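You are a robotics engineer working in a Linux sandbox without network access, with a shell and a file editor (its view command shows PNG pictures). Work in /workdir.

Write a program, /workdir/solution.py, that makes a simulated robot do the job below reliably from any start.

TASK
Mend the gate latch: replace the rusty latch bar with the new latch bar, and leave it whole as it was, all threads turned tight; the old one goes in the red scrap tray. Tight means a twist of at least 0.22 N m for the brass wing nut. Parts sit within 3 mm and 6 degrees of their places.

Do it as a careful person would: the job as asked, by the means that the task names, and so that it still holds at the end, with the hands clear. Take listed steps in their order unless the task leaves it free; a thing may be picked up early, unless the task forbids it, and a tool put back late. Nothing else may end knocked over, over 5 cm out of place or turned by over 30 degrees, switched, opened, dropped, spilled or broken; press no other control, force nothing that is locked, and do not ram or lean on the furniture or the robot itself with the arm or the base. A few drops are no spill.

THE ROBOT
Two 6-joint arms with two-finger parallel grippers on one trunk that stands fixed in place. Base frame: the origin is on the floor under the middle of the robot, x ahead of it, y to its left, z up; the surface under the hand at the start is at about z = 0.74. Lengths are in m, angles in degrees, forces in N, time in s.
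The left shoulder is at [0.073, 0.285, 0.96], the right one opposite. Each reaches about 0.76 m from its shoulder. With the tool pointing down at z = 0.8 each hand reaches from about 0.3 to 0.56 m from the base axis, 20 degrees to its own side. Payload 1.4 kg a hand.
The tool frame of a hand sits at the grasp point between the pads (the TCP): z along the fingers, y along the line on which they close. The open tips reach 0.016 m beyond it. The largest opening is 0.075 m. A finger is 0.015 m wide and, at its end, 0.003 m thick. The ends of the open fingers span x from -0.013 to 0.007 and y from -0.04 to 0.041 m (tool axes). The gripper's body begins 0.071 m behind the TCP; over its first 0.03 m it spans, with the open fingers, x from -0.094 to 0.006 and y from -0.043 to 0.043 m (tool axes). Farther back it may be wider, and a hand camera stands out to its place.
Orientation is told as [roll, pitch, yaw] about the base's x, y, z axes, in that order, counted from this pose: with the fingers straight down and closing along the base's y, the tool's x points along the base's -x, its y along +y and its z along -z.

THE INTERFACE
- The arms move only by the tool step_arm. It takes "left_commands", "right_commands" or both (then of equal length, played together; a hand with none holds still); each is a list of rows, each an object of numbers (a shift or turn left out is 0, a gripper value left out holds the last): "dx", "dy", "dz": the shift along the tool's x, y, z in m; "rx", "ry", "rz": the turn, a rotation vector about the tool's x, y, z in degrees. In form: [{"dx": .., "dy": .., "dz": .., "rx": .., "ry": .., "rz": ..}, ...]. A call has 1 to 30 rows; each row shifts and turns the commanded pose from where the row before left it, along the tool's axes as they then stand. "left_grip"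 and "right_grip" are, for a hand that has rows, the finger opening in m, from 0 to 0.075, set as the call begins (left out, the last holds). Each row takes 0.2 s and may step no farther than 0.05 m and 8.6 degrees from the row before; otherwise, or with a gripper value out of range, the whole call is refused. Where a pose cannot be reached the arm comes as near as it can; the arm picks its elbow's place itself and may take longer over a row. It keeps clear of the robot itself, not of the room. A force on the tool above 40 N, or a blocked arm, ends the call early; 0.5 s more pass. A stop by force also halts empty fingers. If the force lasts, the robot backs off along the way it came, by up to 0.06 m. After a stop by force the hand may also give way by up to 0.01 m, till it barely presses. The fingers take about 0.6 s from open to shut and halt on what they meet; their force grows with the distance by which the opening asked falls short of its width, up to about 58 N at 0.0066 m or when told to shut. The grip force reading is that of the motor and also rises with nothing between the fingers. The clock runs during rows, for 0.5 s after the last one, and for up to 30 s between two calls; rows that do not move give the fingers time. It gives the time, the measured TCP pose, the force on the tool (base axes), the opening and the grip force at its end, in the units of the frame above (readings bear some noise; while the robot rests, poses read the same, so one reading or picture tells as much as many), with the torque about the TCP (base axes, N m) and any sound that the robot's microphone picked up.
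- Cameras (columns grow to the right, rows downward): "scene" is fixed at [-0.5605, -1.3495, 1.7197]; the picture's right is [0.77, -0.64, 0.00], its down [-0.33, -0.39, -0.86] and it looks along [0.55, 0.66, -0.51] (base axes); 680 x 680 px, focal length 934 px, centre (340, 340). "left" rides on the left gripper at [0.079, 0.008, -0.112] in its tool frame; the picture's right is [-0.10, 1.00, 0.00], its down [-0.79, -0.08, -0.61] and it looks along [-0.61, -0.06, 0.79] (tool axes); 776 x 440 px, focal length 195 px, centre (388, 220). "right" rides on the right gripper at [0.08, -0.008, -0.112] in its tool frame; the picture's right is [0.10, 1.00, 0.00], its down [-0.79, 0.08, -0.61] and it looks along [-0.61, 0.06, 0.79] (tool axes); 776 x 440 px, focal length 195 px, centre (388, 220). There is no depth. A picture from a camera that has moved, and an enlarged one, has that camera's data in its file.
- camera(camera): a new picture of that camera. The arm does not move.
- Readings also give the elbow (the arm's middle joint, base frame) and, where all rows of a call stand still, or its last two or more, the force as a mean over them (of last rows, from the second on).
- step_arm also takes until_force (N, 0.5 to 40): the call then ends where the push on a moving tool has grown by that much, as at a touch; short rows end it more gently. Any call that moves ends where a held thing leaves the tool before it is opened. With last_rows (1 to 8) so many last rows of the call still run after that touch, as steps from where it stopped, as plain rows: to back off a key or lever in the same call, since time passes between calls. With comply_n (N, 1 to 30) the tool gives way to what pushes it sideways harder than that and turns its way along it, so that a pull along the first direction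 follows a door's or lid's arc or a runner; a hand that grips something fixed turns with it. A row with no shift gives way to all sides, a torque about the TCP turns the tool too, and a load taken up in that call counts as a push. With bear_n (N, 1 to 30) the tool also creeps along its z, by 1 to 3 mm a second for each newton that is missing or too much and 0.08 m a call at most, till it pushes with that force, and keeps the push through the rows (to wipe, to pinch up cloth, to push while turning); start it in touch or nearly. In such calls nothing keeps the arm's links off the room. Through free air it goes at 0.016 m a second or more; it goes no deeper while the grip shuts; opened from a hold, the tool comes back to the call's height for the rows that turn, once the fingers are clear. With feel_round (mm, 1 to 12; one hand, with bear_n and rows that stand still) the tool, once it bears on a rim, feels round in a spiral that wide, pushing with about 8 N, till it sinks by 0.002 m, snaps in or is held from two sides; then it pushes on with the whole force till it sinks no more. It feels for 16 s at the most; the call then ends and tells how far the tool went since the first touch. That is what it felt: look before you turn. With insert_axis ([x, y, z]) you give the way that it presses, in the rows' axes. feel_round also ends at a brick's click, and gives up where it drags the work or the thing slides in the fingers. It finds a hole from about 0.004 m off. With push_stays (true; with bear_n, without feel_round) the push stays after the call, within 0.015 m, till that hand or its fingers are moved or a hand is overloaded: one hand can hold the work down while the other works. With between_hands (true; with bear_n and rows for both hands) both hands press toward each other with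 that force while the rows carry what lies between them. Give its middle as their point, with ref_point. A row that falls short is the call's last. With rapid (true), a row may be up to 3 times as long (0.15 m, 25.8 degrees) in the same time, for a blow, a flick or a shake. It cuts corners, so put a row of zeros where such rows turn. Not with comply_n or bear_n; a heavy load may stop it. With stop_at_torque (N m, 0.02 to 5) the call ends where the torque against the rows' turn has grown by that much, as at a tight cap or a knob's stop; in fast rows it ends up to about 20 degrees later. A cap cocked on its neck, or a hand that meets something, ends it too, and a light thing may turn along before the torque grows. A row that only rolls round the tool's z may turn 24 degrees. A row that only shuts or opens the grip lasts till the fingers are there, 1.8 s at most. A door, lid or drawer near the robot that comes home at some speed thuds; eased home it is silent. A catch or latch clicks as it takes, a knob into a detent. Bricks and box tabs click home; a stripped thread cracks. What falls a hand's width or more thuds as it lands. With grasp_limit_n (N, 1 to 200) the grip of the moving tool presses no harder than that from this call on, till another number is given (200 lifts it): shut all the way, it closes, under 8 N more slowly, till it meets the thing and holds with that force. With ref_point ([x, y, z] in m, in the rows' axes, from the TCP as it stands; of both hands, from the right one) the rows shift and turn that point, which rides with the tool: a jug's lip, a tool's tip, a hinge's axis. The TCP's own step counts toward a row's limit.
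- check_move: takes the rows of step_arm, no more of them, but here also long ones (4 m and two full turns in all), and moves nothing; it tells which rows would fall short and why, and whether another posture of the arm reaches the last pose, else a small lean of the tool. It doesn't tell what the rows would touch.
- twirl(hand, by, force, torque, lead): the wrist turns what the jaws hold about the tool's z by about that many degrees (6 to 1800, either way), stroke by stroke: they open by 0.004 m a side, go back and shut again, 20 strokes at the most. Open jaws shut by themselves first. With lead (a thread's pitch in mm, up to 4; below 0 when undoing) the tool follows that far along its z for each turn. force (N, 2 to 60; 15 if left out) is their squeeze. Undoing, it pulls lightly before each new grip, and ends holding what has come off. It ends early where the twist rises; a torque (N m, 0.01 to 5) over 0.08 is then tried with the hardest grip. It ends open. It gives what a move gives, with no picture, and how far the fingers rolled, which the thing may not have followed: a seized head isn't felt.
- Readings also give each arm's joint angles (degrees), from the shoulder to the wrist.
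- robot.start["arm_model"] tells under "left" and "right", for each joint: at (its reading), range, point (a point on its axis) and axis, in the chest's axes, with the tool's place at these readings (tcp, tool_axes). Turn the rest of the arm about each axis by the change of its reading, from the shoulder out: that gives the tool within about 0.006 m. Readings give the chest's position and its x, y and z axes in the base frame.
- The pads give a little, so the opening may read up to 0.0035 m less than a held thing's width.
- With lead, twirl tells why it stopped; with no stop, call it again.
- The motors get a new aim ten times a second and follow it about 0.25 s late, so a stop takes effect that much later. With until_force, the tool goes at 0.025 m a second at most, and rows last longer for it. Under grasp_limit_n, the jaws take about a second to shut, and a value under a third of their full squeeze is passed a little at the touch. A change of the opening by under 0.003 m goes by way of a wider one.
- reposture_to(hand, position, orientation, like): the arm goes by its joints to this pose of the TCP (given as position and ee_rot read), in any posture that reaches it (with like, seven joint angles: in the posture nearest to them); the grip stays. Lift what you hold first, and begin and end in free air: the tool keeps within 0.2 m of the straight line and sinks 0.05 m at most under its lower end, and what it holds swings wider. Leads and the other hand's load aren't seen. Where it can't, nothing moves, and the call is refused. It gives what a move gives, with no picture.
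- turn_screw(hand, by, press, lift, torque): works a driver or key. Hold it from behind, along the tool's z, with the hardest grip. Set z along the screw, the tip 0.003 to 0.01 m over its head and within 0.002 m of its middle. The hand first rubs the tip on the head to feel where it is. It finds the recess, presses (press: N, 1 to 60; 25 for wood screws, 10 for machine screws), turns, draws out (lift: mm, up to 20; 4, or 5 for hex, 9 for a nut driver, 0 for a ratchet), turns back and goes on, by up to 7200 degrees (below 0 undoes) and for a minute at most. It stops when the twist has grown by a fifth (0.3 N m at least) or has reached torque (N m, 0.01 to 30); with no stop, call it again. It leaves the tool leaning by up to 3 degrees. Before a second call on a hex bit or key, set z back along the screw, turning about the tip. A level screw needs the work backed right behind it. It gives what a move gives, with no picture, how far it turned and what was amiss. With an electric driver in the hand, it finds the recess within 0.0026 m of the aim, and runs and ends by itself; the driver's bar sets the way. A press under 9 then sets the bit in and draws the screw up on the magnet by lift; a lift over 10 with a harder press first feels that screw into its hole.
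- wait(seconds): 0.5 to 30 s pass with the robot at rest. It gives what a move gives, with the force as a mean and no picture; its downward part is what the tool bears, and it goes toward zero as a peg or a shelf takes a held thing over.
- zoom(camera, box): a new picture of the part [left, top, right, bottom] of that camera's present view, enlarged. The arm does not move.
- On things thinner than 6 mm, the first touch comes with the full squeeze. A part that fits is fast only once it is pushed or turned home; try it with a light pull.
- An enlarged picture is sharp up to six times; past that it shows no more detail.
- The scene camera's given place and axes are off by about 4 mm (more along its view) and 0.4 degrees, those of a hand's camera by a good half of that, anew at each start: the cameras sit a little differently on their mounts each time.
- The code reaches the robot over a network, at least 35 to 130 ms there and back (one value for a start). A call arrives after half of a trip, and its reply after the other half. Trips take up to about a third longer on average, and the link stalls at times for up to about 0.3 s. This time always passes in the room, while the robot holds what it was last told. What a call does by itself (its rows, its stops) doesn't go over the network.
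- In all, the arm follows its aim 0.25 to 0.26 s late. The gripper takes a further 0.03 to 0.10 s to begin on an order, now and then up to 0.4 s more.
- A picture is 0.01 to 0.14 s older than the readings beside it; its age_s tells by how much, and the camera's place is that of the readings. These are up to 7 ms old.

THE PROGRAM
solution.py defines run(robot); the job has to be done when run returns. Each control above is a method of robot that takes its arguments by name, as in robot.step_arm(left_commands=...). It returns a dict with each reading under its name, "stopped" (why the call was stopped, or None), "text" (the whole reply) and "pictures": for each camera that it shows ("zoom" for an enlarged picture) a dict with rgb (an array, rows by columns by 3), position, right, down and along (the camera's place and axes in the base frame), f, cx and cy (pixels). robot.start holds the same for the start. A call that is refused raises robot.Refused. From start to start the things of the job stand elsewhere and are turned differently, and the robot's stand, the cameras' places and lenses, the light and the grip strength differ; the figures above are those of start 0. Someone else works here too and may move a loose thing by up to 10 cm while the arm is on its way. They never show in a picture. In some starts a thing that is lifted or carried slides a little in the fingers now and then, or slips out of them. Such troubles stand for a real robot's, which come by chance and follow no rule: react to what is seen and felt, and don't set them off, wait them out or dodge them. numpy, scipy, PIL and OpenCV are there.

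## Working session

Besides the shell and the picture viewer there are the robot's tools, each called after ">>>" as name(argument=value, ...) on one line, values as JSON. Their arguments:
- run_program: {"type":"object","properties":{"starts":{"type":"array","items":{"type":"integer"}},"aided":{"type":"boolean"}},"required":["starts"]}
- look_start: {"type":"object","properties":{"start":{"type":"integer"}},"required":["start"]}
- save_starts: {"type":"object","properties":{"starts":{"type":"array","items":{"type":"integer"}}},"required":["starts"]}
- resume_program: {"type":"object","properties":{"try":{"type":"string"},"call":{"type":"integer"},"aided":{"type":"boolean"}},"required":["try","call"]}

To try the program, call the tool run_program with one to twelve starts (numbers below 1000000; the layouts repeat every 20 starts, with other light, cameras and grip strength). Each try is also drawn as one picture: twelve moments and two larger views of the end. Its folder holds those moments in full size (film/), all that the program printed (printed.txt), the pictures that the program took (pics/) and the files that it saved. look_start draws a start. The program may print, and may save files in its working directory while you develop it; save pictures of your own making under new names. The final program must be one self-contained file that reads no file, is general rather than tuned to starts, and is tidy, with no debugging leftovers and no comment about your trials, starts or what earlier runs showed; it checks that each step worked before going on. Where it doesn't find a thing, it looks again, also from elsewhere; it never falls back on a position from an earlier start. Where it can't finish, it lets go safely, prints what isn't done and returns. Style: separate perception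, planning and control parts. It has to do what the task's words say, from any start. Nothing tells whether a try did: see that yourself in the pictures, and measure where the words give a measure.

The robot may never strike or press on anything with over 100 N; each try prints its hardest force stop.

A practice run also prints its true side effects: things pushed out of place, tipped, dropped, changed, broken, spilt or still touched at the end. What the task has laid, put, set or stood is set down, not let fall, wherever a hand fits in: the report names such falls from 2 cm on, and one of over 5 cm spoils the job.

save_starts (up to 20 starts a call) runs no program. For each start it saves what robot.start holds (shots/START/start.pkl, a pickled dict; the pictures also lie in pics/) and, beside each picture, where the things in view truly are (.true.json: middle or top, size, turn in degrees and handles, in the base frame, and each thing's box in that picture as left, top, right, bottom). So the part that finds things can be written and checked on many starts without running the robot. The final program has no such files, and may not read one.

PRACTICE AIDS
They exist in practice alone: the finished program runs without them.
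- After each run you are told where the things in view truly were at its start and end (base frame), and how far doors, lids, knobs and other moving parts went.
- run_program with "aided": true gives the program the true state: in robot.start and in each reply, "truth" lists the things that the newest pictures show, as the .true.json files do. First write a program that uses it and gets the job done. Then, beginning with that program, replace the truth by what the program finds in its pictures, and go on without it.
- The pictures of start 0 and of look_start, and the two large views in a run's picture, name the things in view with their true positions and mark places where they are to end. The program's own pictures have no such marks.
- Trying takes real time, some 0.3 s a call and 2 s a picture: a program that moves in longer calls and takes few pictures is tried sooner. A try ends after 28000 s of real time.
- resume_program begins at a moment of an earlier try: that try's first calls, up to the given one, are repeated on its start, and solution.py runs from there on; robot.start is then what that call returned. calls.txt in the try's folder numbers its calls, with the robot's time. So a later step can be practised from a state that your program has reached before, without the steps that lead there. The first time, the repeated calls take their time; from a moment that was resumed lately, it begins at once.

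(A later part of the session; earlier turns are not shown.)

>>> run_program(starts=[49,50,52,56,45,58,40,41,44,51,53,57], aided=true)

```text
start 49: the program ran to its end; ended at 1278 s after 981 calls; force stops 0; side effects: none; picture: runs/012_start49/film.png
truly, at the start (base frame, m): latch board middle [0.245, -0.131, 0.772], turned -82.0 degrees; new latch bar middle [0.269, -0.455, 0.758], turned 147.0 degrees; iron rosette middle [0.227, -0.007, 0.789], turned -82.0 degrees; guide strap middle [0.253, -0.185, 0.79], turned 8.0 degrees; brass wing nut middle [0.227, -0.007, 0.803], turned -82.0 degrees; brass wing nut middle [0.219, -0.19, 0.805], turned -82.0 degrees; brass wing nut middle [0.286, -0.18, 0.805], turned -82.0 degrees; rusty latch bar middle [0.243, -0.121, 0.795], turned -82.0 degrees; red scrap tray top [0.29, 0.115, 0.744], turned -90.0 degrees; gate latch leaflet middle [0.472, -0.197, 0.888], turned -91.0 degrees; red scrap tray middle [0.29, 0.115, 0.755], turned -90.0 degrees; beeswax candle middle [0.185, 0.364, 0.783], turned -90.0 degrees; beeswax candle middle [0.185, 0.412, 0.783], turned -90.0 degrees
truly, at the end (base frame, m): latch board middle [0.244, -0.131, 0.772], turned -81.0 degrees; new latch bar middle [0.243, -0.121, 0.795], turned -81.0 degrees; iron rosette middle [0.224, -0.007, 0.789], turned -81.0 degrees; guide strap middle [0.253, -0.184, 0.79], turned 9.0 degrees; brass wing nut middle [0.224, -0.007, 0.803], turned 8.0 degrees; brass wing nut middle [0.219, -0.191, 0.805], turned 11.0 degrees; brass wing nut middle [0.287, -0.18, 0.805], turned -20.0 degrees; rusty latch bar middle [0.294, 0.122, 0.762], turned 0.0 degrees; red scrap tray top [0.29, 0.115, 0.744], turned -90.0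 degrees; beeswax candle middle [0.185, 0.364, 0.783], turned -90.0 degrees; beeswax candle middle [0.185, 0.412, 0.783], turned -90.0 degrees; beeswax candle middle [0.185, 0.46, 0.783], turned -90.0 degrees; beeswax candle middle [0.185, 0.508, 0.783], turned -90.0 degrees; red scrap tray middle [0.29, 0.115, 0.755], turned -90.0 degrees; beeswax candle middle [0.185, 0.556, 0.783], turned -90.0 degrees; gate latch leaflet middle [0.472, -0.197, 0.888], turned -91.0 degrees
Setback: the near wing nut is not between the fingers.
Not done: the rosette is not in its place.

calls 981 pics 221 clock 1278.2 cpu 77

start 50: the program ran to its end; ended at 1267 s after 957 calls; force stops 0; side effects: none; picture: runs/012_start50/film.png
truly, at the start (base frame, m): latch board middle [0.241, -0.116, 0.772], turned -112.0 degrees; new latch bar middle [0.314, -0.42, 0.758], turned -37.0 degrees; iron rosette middle [0.287, 0.001, 0.789], turned -112.0 degrees; guide strap middle [0.221, -0.167, 0.79], turned -22.0 degrees; brass wing nut middle [0.287, 0.001, 0.803], turned -112.0 degrees; brass wing nut middle [0.189, -0.154, 0.805], turned -112.0 degrees; brass wing nut middle [0.252, -0.179, 0.805], turned -112.0 degrees; rusty latch bar middle [0.245, -0.106, 0.795], turned -112.0 degrees; red scrap tray top [0.29, 0.215, 0.744], turned -90.0 degrees; gate latch leaflet middle [0.467, -0.081, 0.888], turned -85.0 degrees; red scrap tray middle [0.29, 0.215, 0.755], turned -90.0 degrees; beeswax candle middle [0.185, 0.464, 0.783], turned -90.0 degrees
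truly, at the end (base frame, m): latch board middle [0.244, -0.118, 0.772], turned -110.0 degrees; new latch bar middle [0.248, -0.109, 0.795], turned -110.0 degrees; iron rosette middle [0.287, 0.0, 0.789], turned -116.0 degrees; guide strap middle [0.226, -0.17, 0.79], turned -20.0 degrees; brass wing nut middle [0.287, 0.0, 0.803], turned 180.0 degrees; brass wing nut middle [0.194, -0.158, 0.805], turned -71.0 degrees; brass wing nut middle [0.258, -0.181, 0.805], turned 165.0 degrees; rusty latch bar middle [0.298, 0.208, 0.762], turned 180.0 degrees; red scrap tray top [0.29, 0.215, 0.744], turned -90.0 degrees; red scrap tray middle [0.29, 0.215, 0.755], turned -90.0 degrees; beeswax candle middle [0.185, 0.464, 0.783], turned -90.0 degrees; beeswax candle middle [0.185, 0.512, 0.783], turned -90.0 degrees; beeswax candle middle [0.185, 0.56, 0.783], turned -90.0 degrees; beeswax candle middle [0.185, 0.608, 0.783], turned -90.0 degrees; beeswax candle middle [0.185, 0.656, 0.783], turned -90.0 degrees; iron ball middle [0.055, 0.585, 0.76], turned -90.0 degrees
Not done: the rosette is not in its place.

calls 957 pics 209 clock 1266.6 cpu 69

start 52: the program ran to its end; ended at 595 s after 422 calls; force stops 0; side effects: none; picture: runs/012_start52/film.png
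truly, at the start (base frame, m): latch board middle [0.251, -0.141, 0.772], turned -63.0 degrees; new latch bar middle [0.255, -0.462, 0.758], turned -64.0 degrees; iron rosette middle [0.195, -0.029, 0.789], turned -63.0 degrees; guide strap middle [0.276, -0.19, 0.79], turned 27.0 degrees; brass wing nut middle [0.195, -0.029, 0.803], turned -63.0 degrees; brass wing nut middle [0.245, -0.205, 0.805], turned -63.0 degrees; brass wing nut middle [0.306, -0.175, 0.805], turned -63.0 degrees; rusty latch bar middle [0.247, -0.132, 0.795], turned -63.0 degrees; red scrap tray top [0.29, 0.115, 0.744], turned -90.0 degrees; red scrap tray middle [0.29, 0.115, 0.755], turned -90.0 degrees; gate latch leaflet middle [0.466, -0.181, 0.888], turned -92.0 degrees; beeswax candle middle [0.185, 0.364, 0.783], turned -90.0 degrees; beeswax candle middle [0.185, 0.412, 0.783], turned -90.0 degrees
truly, at the end (base frame, m): latch board middle [0.251, -0.14, 0.772], turned -64.0 degrees; new latch bar middle [0.255, -0.462, 0.758], turned -64.0 degrees; iron rosette middle [0.196, -0.028, 0.789], turned -64.0 degrees; guide strap middle [0.311, -0.273, 0.772], turned 26.0 degrees; brass wing nut middle [0.234, 0.006, 0.778], turned -95.0 degrees; brass wing nut middle [0.289, -0.112, 0.778], turned -64.0 degrees; brass wing nut middle [0.262, -0.052, 0.778], turned -95.0 degrees; rusty latch bar middle [0.246, -0.131, 0.795], turned -64.0 degrees; red scrap tray top [0.29, 0.115, 0.744], turned -90.0 degrees; beeswax candle middle [0.185, 0.364, 0.783], turned -90.0 degrees; red scrap tray middle [0.29, 0.115, 0.755], turned -90.0 degrees; brass candle cup middle [-0.09, 0.365, 0.757], turned -90.0 degrees; brass candle cup middle [-0.09, 0.435, 0.757], turned -90.0 degrees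; gate latch leaflet middle [0.466, -0.181, 0.888], turned -92.0 degrees; candlestick leaflet middle [0.379, 0.705, 0.873], turned -90.0 degrees; brass candle cup middle [-0.09, 0.505, 0.757], turned -90.0 degrees
Setback: the right arm fell short: out of reach.
Setback: the right arm fell short: out of reach.
Setback: the right arm fell short: out of reach.
Setback: the right arm fell short: out of reach.
Setback: the right arm fell short: out of reach.
Setback: the right arm fell short: out of reach.
Setback: the right arm fell short: out of reach.
Setback: the right arm fell short: out of reach.
Not done: the rusty bar is not in the scrap tray; the new bar is not in its place; the rosette is not in its place; the strap is not in its place; the pivot wing nut is not in its place; the near wing nut is not in its place; the far wing nut is not in its place; the pivot wing nut is not tight; the near wing nut is not tight; the far wing nut is not tight.
 the  [392] !!right hand out of reach, approached as far as the  [398] !!right hand out of reach, approached as far as the  [404] !!right hand out of reach, approached as far as the  [410] !!right hand out of reach, approached as far as the  [416] !!right hand out of reach, approached as far as the 
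calls 422 pics 90 clock 594.8 cpu 45

start 56: the program ran to its end; ended at 1226 s after 911 calls; force stops 0; side effects: none; picture: runs/012_start56/film.png
truly, at the start (base frame, m): latch board middle [0.253, -0.139, 0.772], turned -74.0 degrees; new latch bar middle [0.316, -0.45, 0.758], turned -7.0 degrees; iron rosette middle [0.22, -0.019, 0.789], turned -74.0 degrees; guide strap middle [0.268, -0.192, 0.79], turned 16.0 degrees; brass wing nut middle [0.22, -0.019, 0.803], turned -74.0 degrees; brass wing nut middle [0.235, -0.201, 0.805], turned -74.0 degrees; brass wing nut middle [0.301, -0.183, 0.805], turned -74.0 degrees; rusty latch bar middle [0.251, -0.129, 0.795], turned -74.0 degrees; red scrap tray top [0.29, 0.115, 0.744], turned -90.0 degrees; red scrap tray middle [0.29, 0.115, 0.755], turned -90.0 degrees; gate latch leaflet middle [0.475, -0.182, 0.888], turned -92.0 degrees; beeswax candle middle [0.185, 0.364, 0.783], turned -90.0 degrees; beeswax candle middle [0.185, 0.412, 0.783], turned -90.0 degrees
truly, at the end (base frame, m): latch board middle [0.255, -0.139, 0.772], turned -75.0 degrees; new latch bar middle [0.251, -0.129, 0.795], turned -75.0 degrees; iron rosette middle [0.223, -0.018, 0.789], turned -75.0 degrees; guide strap middle [0.269, -0.192, 0.79], turned 15.0 degrees; brass wing nut middle [0.222, -0.018, 0.803], turned 11.0 degrees; brass wing nut middle [0.236, -0.201, 0.805], turned -28.0 degrees; brass wing nut middle [0.302, -0.184, 0.805], turned -21.0 degrees; rusty latch bar middle [0.299, 0.115, 0.762], turned 180.0 degrees; red scrap tray top [0.29, 0.115, 0.744], turned -90.0 degrees; beeswax candle middle [0.185, 0.364, 0.783], turned -90.0 degrees; beeswax candle middle [0.185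, 0.412, 0.783], turned -90.0 degrees; red scrap tray middle [0.29, 0.115, 0.755], turned -90.0 degrees; brass candle cup middle [-0.09, 0.365, 0.757], turned -90.0 degrees; brass candle cup middle [-0.09, 0.435, 0.757], turned -90.0 degrees; candlestick leaflet middle [0.379, 0.705, 0.873], turned -90.0 degrees; gate latch leaflet middle [0.475, -0.182, 0.888], turned -92.0 degrees
The gate latch is mended.

calls 911 pics 205 clock 1225.5 cpu 62

start 45: the program ran to its end; ended at 1187 s after 935 calls; force stops 0; side effects: none; picture: runs/012_start45/film.png
truly, at the start (base frame, m): latch board middle [0.265, -0.156, 0.772], turned -116.0 degrees; new latch bar middle [0.267, -0.396, 0.758], turned 5.0 degrees; iron rosette middle [0.32, -0.043, 0.789], turned -116.0 degrees; guide strap middle [0.24, -0.205, 0.79], turned -26.0 degrees; brass wing nut middle [0.32, -0.043, 0.803], turned -116.0 degrees; brass wing nut middle [0.21, -0.19, 0.805], turned -116.0 degrees; brass wing nut middle [0.271, -0.22, 0.805], turned -116.0 degrees; rusty latch bar middle [0.269, -0.147, 0.795], turned -116.0 degrees; red scrap tray top [0.29, 0.115, 0.744], turned -90.0 degrees; red scrap tray middle [0.29, 0.115, 0.755], turned -90.0 degrees; gate latch leaflet middle [0.474, -0.175, 0.888], turned -90.0 degrees; beeswax candle middle [0.185, 0.364, 0.783], turned -90.0 degrees; beeswax candle middle [0.185, 0.412, 0.783], turned -90.0 degrees
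truly, at the end (base frame, m): latch board middle [0.263, -0.155, 0.772], turned -116.0 degrees; new latch bar middle [0.267, -0.146, 0.795], turned -116.0 degrees; iron rosette middle [0.319, -0.043, 0.789], turned -116.0 degrees; guide strap middle [0.239, -0.204, 0.79], turned -26.0 degrees; brass wing nut middle [0.318, -0.042, 0.803], turned -2.0 degrees; brass wing nut middle [0.209, -0.189, 0.805], turned -76.0 degrees; brass wing nut middle [0.27, -0.219, 0.805], turned -28.0 degrees; rusty latch bar middle [0.297, 0.116, 0.762], turned -180.0 degrees; red scrap tray top [0.29, 0.115, 0.744], turned -90.0 degrees; beeswax candle middle [0.185, 0.364, 0.783], turned -90.0 degrees; beeswax candle middle [0.185, 0.412, 0.783], turned -90.0 degrees; beeswax candle middle [0.185, 0.46, 0.783], turned -90.0 degrees; beeswax candle middle [0.185, 0.508, 0.783], turned -90.0 degrees; red scrap tray middle [0.29, 0.115, 0.755], turned -90.0 degrees; beeswax candle middle [0.185, 0.556, 0.783], turned -90.0 degrees; gate latch leaflet middle [0.474, -0.175, 0.888], turned -90.0 degrees
The gate latch is mended.

calls 935 pics 199 clock 1187.4 cpu 64

start 58: the program ran to its end; ended at 1063 s after 744 calls; force stops 0; side effects: none; picture: runs/012_start58/film.png
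truly, at the start (base frame, m): latch board middle [0.356, -0.249, 0.772], turned -95.0 degrees; new latch bar middle [0.368, -0.482, 0.758], turned -12.0 degrees; iron rosette middle [0.367, -0.125, 0.789], turned -95.0 degrees; guide strap middle [0.351, -0.304, 0.79], turned -5.0 degrees; brass wing nut middle [0.367, -0.125, 0.803], turned -95.0 degrees; brass wing nut middle [0.317, -0.301, 0.805], turned -95.0 degrees; brass wing nut middle [0.385, -0.307, 0.805], turned -95.0 degrees; rusty latch bar middle [0.357, -0.239, 0.795], turned -95.0 degrees; red scrap tray top [0.39, 0.065, 0.744], turned -90.0 degrees; red scrap tray middle [0.39, 0.065, 0.755], turned -90.0 degrees; gate latch leaflet middle [0.574, -0.225, 0.888], turned -90.0 degrees; beeswax candle middle [0.285, 0.314, 0.783], turned -90.0 degrees; beeswax candle middle [0.285, 0.362, 0.783], turned -90.0 degrees
truly, at the end (base frame, m): latch board middle [0.355, -0.249, 0.772], turned -95.0 degrees; new latch bar middle [0.355, -0.239, 0.795], turned -95.0 degrees; iron rosette middle [0.366, -0.125, 0.789], turned -95.0 degrees; guide strap middle [0.351, -0.305, 0.79], turned -5.0 degrees; brass wing nut middle [0.365, -0.125, 0.803], turned 167.0 degrees; brass wing nut middle [0.316, -0.301, 0.805], turned -32.0 degrees; brass wing nut middle [0.384, -0.307, 0.805], turned -32.0 degrees; rusty latch bar middle [0.389, 0.065, 0.762], turned -180.0 degrees; red scrap tray top [0.39, 0.065, 0.744], turned -90.0 degrees; beeswax candle middle [0.285, 0.314, 0.783], turned -90.0 degrees; beeswax candle middle [0.285, 0.362, 0.783], turned -90.0 degrees; beeswax candle middle [0.285, 0.41, 0.783], turned -90.0 degrees; red scrap tray middle [0.39, 0.065, 0.755], turned -90.0 degrees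; candlestick leaflet middle [0.478, 0.655, 0.873], turned -90.0 degrees
The gate latch is mended.

calls 744 pics 172 clock 1063.4 cpu 57

start 40: the program ran to its end; ended at 1097 s after 774 calls; force stops 0; side effects: none; picture: runs/012_start40/film.png
truly, at the start (base frame, m): latch board middle [0.378, -0.193, 0.772], turned -96.0 degrees; new latch bar middle [0.396, -0.507, 0.758], turned 48.0 degrees; iron rosette middle [0.392, -0.068, 0.789], turned -96.0 degrees; guide strap middle [0.372, -0.247, 0.79], turned -6.0 degrees; brass wing nut middle [0.392, -0.068, 0.803], turned -96.0 degrees; brass wing nut middle [0.338, -0.244, 0.805], turned -96.0 degrees; brass wing nut middle [0.406, -0.251, 0.805], turned -96.0 degrees; rusty latch bar middle [0.379, -0.183, 0.795], turned -96.0 degrees; red scrap tray top [0.39, 0.065, 0.744], turned -90.0 degrees; red scrap tray middle [0.39, 0.065, 0.755], turned -90.0 degrees; beeswax candle middle [0.285, 0.314, 0.783], turned -90.0 degrees; gate latch leaflet middle [0.575, -0.241, 0.888], turned -88.0 degrees; beeswax candle middle [0.285, 0.362, 0.783], turned -90.0 degrees; brass spacer middle [0.155, 0.35, 0.757], turned -90.0 degrees; beeswax candle middle [0.285, 0.41, 0.783], turned -90.0 degrees; beeswax candle middle [0.285, 0.458, 0.783], turned -90.0 degrees
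truly, at the end (base frame, m): latch board middle [0.377, -0.193, 0.772], turned -97.0 degrees; new latch bar middle [0.377, -0.182, 0.795], turned -97.0 degrees; iron rosette middle [0.391, -0.069, 0.789], turned -97.0 degrees; guide strap middle [0.371, -0.248, 0.79], turned -6.0 degrees; brass wing nut middle [0.391, -0.069, 0.803], turned -13.0 degrees; brass wing nut middle [0.336, -0.244, 0.805], turned -29.0 degrees; brass wing nut middle [0.404, -0.251, 0.805], turned -29.0 degrees; rusty latch bar middle [0.391, 0.063, 0.762], turned -179.0 degrees; red scrap tray top [0.39, 0.065, 0.744], turned -90.0 degrees; red scrap tray middle [0.39, 0.065, 0.755], turned -90.0 degrees; candlestick leaflet middle [0.478, 0.655, 0.873], turned -90.0 degrees; gate latch leaflet middle [0.582, -0.241, 0.888], turned -90.0 degrees
Setback: the strap is not as it was left.
The gate latch is mended.
[277] !!the right forearm leant on something, up to 5 N
calls 774 pics 182 clock 1096.9 cpu 80

start 41: the program ran to its end; ended at 1227 s after 821 calls; force stops 0; side effects: none; picture: runs/012_start41/film.png
truly, at the start (base frame, m): latch board middle [0.347, -0.125, 0.772], turned -112.0 degrees; new latch bar middle [0.427, -0.416, 0.758], turned 2.0 degrees; iron rosette middle [0.395, -0.01, 0.789], turned -112.0 degrees; guide strap middle [0.327, -0.176, 0.79], turned -22.0 degrees; brass wing nut middle [0.395, -0.01, 0.803], turned -112.0 degrees; brass wing nut middle [0.295, -0.163, 0.805], turned -112.0 degrees; brass wing nut middle [0.358, -0.189, 0.805], turned -112.0 degrees; rusty latch bar middle [0.351, -0.116, 0.795], turned -112.0 degrees; red scrap tray top [0.39, 0.165, 0.744], turned -90.0 degrees; gate latch leaflet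 middle [0.574, -0.117, 0.888], turned -89.0 degrees; red scrap tray middle [0.39, 0.165, 0.755], turned -90.0 degrees; beeswax candle middle [0.285, 0.414, 0.783], turned -90.0 degrees; beeswax candle middle [0.285, 0.462, 0.783], turned -90.0 degrees
truly, at the end (base frame, m): latch board middle [0.346, -0.126, 0.772], turned -112.0 degrees; new latch bar middle [0.35, -0.117, 0.795], turned -112.0 degrees; iron rosette middle [0.394, -0.01, 0.789], turned -112.0 degrees; guide strap middle [0.326, -0.176, 0.79], turned -22.0 degrees; brass wing nut middle [0.393, -0.01, 0.803], turned 168.0 degrees; brass wing nut middle [0.294, -0.164, 0.805], turned -18.0 degrees; brass wing nut middle [0.357, -0.19, 0.805], turned -28.0 degrees; rusty latch bar middle [0.39, 0.162, 0.762], turned 179.0 degrees; red scrap tray top [0.39, 0.165, 0.744], turned -90.0 degrees; beeswax candle middle [0.285, 0.414, 0.783], turned -90.0 degrees; beeswax candle middle [0.285, 0.462, 0.783], turned -90.0 degrees; beeswax candle middle [0.285, 0.51, 0.783], turned -90.0 degrees; red scrap tray middle [0.39, 0.165, 0.755], turned -90.0 degrees; beeswax candle middle [0.285, 0.558, 0.783], turned -90.0 degrees; beeswax candle middle [0.285, 0.606, 0.783], turned -90.0 degrees
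Setback: the new bar is not where it was.
The gate latch is mended.

calls 821 pics 177 clock 1226.6 cpu 64

start 44: the program ran to its end; ended at 1090 s after 734 calls; force stops 0; side effects: none; picture: runs/012_start44/film.png
truly, at the start (base frame, m): latch board middle [0.301, -0.058, 0.772], turned -82.0 degrees; new latch bar middle [0.3, -0.296, 0.758], turned -1.0 degrees; iron rosette middle [0.283, 0.066, 0.789], turned -82.0 degrees; guide strap middle [0.308, -0.113, 0.79], turned 8.0 degrees; brass wing nut middle [0.283, 0.066, 0.803], turned -82.0 degrees; brass wing nut middle [0.275, -0.117, 0.805], turned -82.0 degrees; brass wing nut middle [0.342, -0.108, 0.805], turned -82.0 degrees; rusty latch bar middle [0.299, -0.048, 0.795], turned -82.0 degrees; red scrap tray top [0.34, 0.215, 0.744], turned -90.0 degrees; gate latch leaflet middle [0.515, -0.101, 0.888], turned -90.0 degrees; red scrap tray middle [0.34, 0.215, 0.755], turned -90.0 degrees; beeswax candle middle [0.235, 0.464, 0.783], turned -90.0 degrees
truly, at the end (base frame, m): latch board middle [0.301, -0.058, 0.772], turned -82.0 degrees; new latch bar middle [0.3, -0.048, 0.795], turned -82.0 degrees; iron rosette middle [0.284, 0.066, 0.789], turned -82.0 degrees; guide strap middle [0.308, -0.113, 0.79], turned 8.0 degrees; brass wing nut middle [0.284, 0.065, 0.803], turned -165.0 degrees; brass wing nut middle [0.275, -0.118, 0.805], turned -26.0 degrees; brass wing nut middle [0.342, -0.108, 0.805], turned -9.0 degrees; rusty latch bar middle [0.341, 0.215, 0.762], turned 0.0 degrees; red scrap tray top [0.34, 0.215, 0.744], turned -90.0 degrees; beeswax candle middle [0.235, 0.464, 0.783], turned -90.0 degrees; red scrap tray middle [0.34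, 0.215, 0.755], turned -90.0 degrees; beeswax candle middle [0.235, 0.512, 0.783], turned -90.0 degrees; beeswax candle middle [0.235, 0.56, 0.783], turned -90.0 degrees; brass spacer middle [0.105, 0.5, 0.757], turned -90.0 degrees; beeswax candle middle [0.235, 0.608, 0.783], turned -90.0 degrees; iron ball middle [0.105, 0.585, 0.76], turned -90.0 degrees
Setback: the new bar is not where it was.
The gate latch is mended.

calls 734 pics 174 clock 1090.2 cpu 59

start 51: the program ran to its end; ended at 1116 s after 780 calls; force stops 0; side effects: none; picture: runs/012_start51/film.png
truly, at the start (base frame, m): latch board middle [0.358, -0.081, 0.772], turned -61.0 degrees; new latch bar middle [0.421, -0.375, 0.758], turned -14.0 degrees; iron rosette middle [0.297, 0.028, 0.789], turned -61.0 degrees; guide strap middle [0.385, -0.129, 0.79], turned 29.0 degrees; brass wing nut middle [0.297, 0.028, 0.803], turned -61.0 degrees; brass wing nut middle [0.355, -0.146, 0.805], turned -61.0 degrees; brass wing nut middle [0.415, -0.112, 0.805], turned -61.0 degrees; rusty latch bar middle [0.353, -0.072, 0.795], turned -61.0 degrees; red scrap tray top [0.39, 0.215, 0.744], turned -90.0 degrees; red scrap tray middle [0.39, 0.215, 0.755], turned -90.0 degrees; gate latch leaflet middle [0.581, -0.083, 0.888], turned -92.0 degrees; beeswax candle middle [0.285, 0.464, 0.783], turned -90.0 degrees; beeswax candle middle [0.285, 0.512, 0.783], turned -90.0 degrees
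truly, at the end (base frame, m): latch board middle [0.356, -0.081, 0.772], turned -61.0 degrees; new latch bar middle [0.352, -0.072, 0.795], turned -61.0 degrees; iron rosette middle [0.296, 0.028, 0.789], turned -61.0 degrees; guide strap middle [0.382, -0.13, 0.79], turned 29.0 degrees; brass wing nut middle [0.295, 0.028, 0.803], turned 177.0 degrees; brass wing nut middle [0.353, -0.146, 0.805], turned -19.0 degrees; brass wing nut middle [0.413, -0.113, 0.805], turned -21.0 degrees; rusty latch bar middle [0.389, 0.223, 0.762], turned 0.0 degrees; red scrap tray top [0.39, 0.215, 0.744], turned -90.0 degrees; beeswax candle middle [0.285, 0.464, 0.783], turned -90.0 degrees; beeswax candle middle [0.285, 0.512, 0.783], turned -90.0 degrees; red scrap tray middle [0.39, 0.215, 0.755], turned -90.0 degrees; brass spacer middle [0.155, 0.5, 0.757], turned -90.0 degrees; beeswax candle middle [0.285, 0.56, 0.783], turned -90.0 degrees; beeswax candle middle [0.285, 0.608, 0.783], turned -90.0 degrees; iron ball middle [0.155, 0.585, 0.76], turned -90.0 degrees
Setback: the rosette is not as it was left.
Not done: the rosette is not in its place.

calls 780 pics 179 clock 1116.1 cpu 70

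start 53: the program ran to its end; ended at 1244 s after 852 calls; force stops 0; side effects: none; picture: runs/012_start53/film.png
truly, at the start (base frame, m): latch board middle [0.43, -0.139, 0.772], turned -92.0 degrees; new latch bar middle [0.404, -0.409, 0.758], turned 0.0 degrees; iron rosette middle [0.435, -0.014, 0.789], turned -92.0 degrees; guide strap middle [0.428, -0.194, 0.79], turned -2.0 degrees; brass wing nut middle [0.435, -0.014, 0.803], turned -92.0 degrees; brass wing nut middle [0.394, -0.193, 0.805], turned -92.0 degrees; brass wing nut middle [0.462, -0.195, 0.805], turned -92.0 degrees; rusty latch bar middle [0.431, -0.129, 0.795], turned -92.0 degrees; red scrap tray top [0.44, 0.165, 0.744], turned -90.0 degrees; gate latch leaflet middle [0.619, -0.127, 0.888], turned -94.0 degrees; red scrap tray middle [0.44, 0.165, 0.755], turned -90.0 degrees; beeswax candle middle [0.335, 0.414, 0.783], turned -90.0 degrees; beeswax candle middle [0.335, 0.462, 0.783], turned -90.0 degrees; brass spacer middle [0.205, 0.45, 0.757], turned -90.0 degrees; brass candle cup middle [0.06, 0.415, 0.757], turned -90.0 degrees
truly, at the end (base frame, m): latch board middle [0.43, -0.138, 0.772], turned -92.0 degrees; new latch bar middle [0.431, -0.128, 0.795], turned -92.0 degrees; iron rosette middle [0.436, -0.014, 0.789], turned -92.0 degrees; guide strap middle [0.428, -0.193, 0.79], turned -2.0 degrees; brass wing nut middle [0.435, -0.013, 0.803], turned -30.0 degrees; brass wing nut middle [0.394, -0.192, 0.805], turned -27.0 degrees; brass wing nut middle [0.462, -0.195, 0.805], turned -31.0 degrees; rusty latch bar middle [0.439, 0.166, 0.762], turned 0.0 degrees; red scrap tray top [0.44, 0.165, 0.744], turned -90.0 degrees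; beeswax candle middle [0.335, 0.414, 0.783], turned -90.0 degrees; beeswax candle middle [0.335, 0.462, 0.783], turned -90.0 degrees; brass spacer middle [0.205, 0.45, 0.757], turned -90.0 degrees; beeswax candle middle [0.335, 0.51, 0.783], turned -90.0 degrees; brass candle cup middle [0.128, 0.45, 0.757], turned -90.0 degrees; iron ball middle [0.205, 0.535, 0.76], turned -90.0 degrees; brass candle cup middle [0.06, 0.415, 0.757], turned -90.0 degrees
Setback: the rusty bar is caught.
The gate latch is mended.

calls 852 pics 185 clock 1244.1 cpu 67

start 57: the program ran to its end; ended at 1139 s after 806 calls; force stops 0; side effects: none; picture: runs/012_start57/film.png
truly, at the start (base frame, m): latch board middle [0.408, -0.137, 0.772], turned -82.0 degrees; new latch bar middle [0.404, -0.405, 0.758], turned 23.0 degrees; iron rosette middle [0.39, -0.013, 0.789], turned -82.0 degrees; guide strap middle [0.415, -0.192, 0.79], turned 8.0 degrees; brass wing nut middle [0.39, -0.013, 0.803], turned -82.0 degrees; brass wing nut middle [0.382, -0.196, 0.805], turned -82.0 degrees; brass wing nut middle [0.449, -0.187, 0.805], turned -82.0 degrees; rusty latch bar middle [0.406, -0.127, 0.795], turned -82.0 degrees; red scrap tray top [0.44, 0.115, 0.744], turned -90.0 degrees; red scrap tray middle [0.44, 0.115, 0.755], turned -90.0 degrees; gate latch leaflet middle [0.625, -0.198, 0.888], turned -89.0 degrees; beeswax candle middle [0.335, 0.364, 0.783], turned -90.0 degrees; beeswax candle middle [0.335, 0.412, 0.783], turned -90.0 degrees; brass spacer middle [0.205, 0.4, 0.757], turned -90.0 degrees; beeswax candle middle [0.335, 0.46, 0.783], turned -90.0 degrees; beeswax candle middle [0.335, 0.508, 0.783], turned -90.0 degrees
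truly, at the end (base frame, m): latch board middle [0.408, -0.137, 0.772], turned -82.0 degrees; new latch bar middle [0.406, -0.127, 0.795], turned -83.0 degrees; iron rosette middle [0.391, -0.014, 0.789], turned -82.0 degrees; guide strap middle [0.416, -0.191, 0.79], turned 9.0 degrees; brass wing nut middle [0.391, -0.013, 0.803], turned -11.0 degrees; brass wing nut middle [0.382, -0.196, 0.805], turned -33.0 degrees; brass wing nut middle [0.449, -0.187, 0.805], turned -28.0 degrees; rusty latch bar middle [0.438, 0.114, 0.762], turned 0.0 degrees; red scrap tray top [0.44, 0.115, 0.744], turned -90.0 degrees; beeswax candle middle [0.335, 0.364, 0.783], turned -90.0 degrees; beeswax candle middle [0.335, 0.412, 0.783], turned -90.0 degrees; brass spacer middle [0.205, 0.4, 0.757], turned -90.0 degrees; beeswax candle middle [0.335, 0.46, 0.783], turned -90.0 degrees; brass candle cup middle [0.128, 0.4, 0.757], turned -90.0 degrees; iron ball middle [0.205, 0.485, 0.76], turned -90.0 degrees; beeswax candle middle [0.335, 0.508, 0.783], turned -90.0 degrees
Setback: the strap has slipped out of the fingers.
Setback: the new bar is not where it was.
The gate latch is mended.
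[309] !!stopped in row 1 (right hand): the held thing left
calls 806 pics 181 clock 1139.3 cpu 66
```

```bash
cd /workdir && ls && wc -l src/*.py
```

```text
F.pkl
P1.pkl
ba.py
cal010.pkl
dev.py
exp0.py
exp1.py
exp2.py
go.sh
mk.sh
mock.py
mont.py
mt.sh
p2.sh
par.sh
pics
pm.py
poses3.pkl
replay.py
runs
shots
sn.py
solution.py
src
src_old
src_v1
src_v2
src_v3
start0
sub.py
t1.py
t10.py
t11.py
t12.py
t13.py
t14.py
t15.py
t16.py
t17.py
t18.py
t19.py
t2.py
t20.py
t21.py
t22.py
t23.py
t24.py
t25.py
t26.py
t27.py
t28.py
t3.py
t30.py
t31.py
t32.py
t33.py
t34.py
t35.py
t36.py
t4.py
t5.py
t6.py
t7.py
t8.py
t9.py
tab.py
tr.sh
util.py
   225 src/a_geometry.py
   262 src/b_models.py
   244 src/c_fit.py
   104 src/d_scene.py
   272 src/e_scene.py
   342 src/f_plan.py
   148 src/g_arm.py
   243 src/h_job.py
   319 src/i_job.py
  2159 total
```

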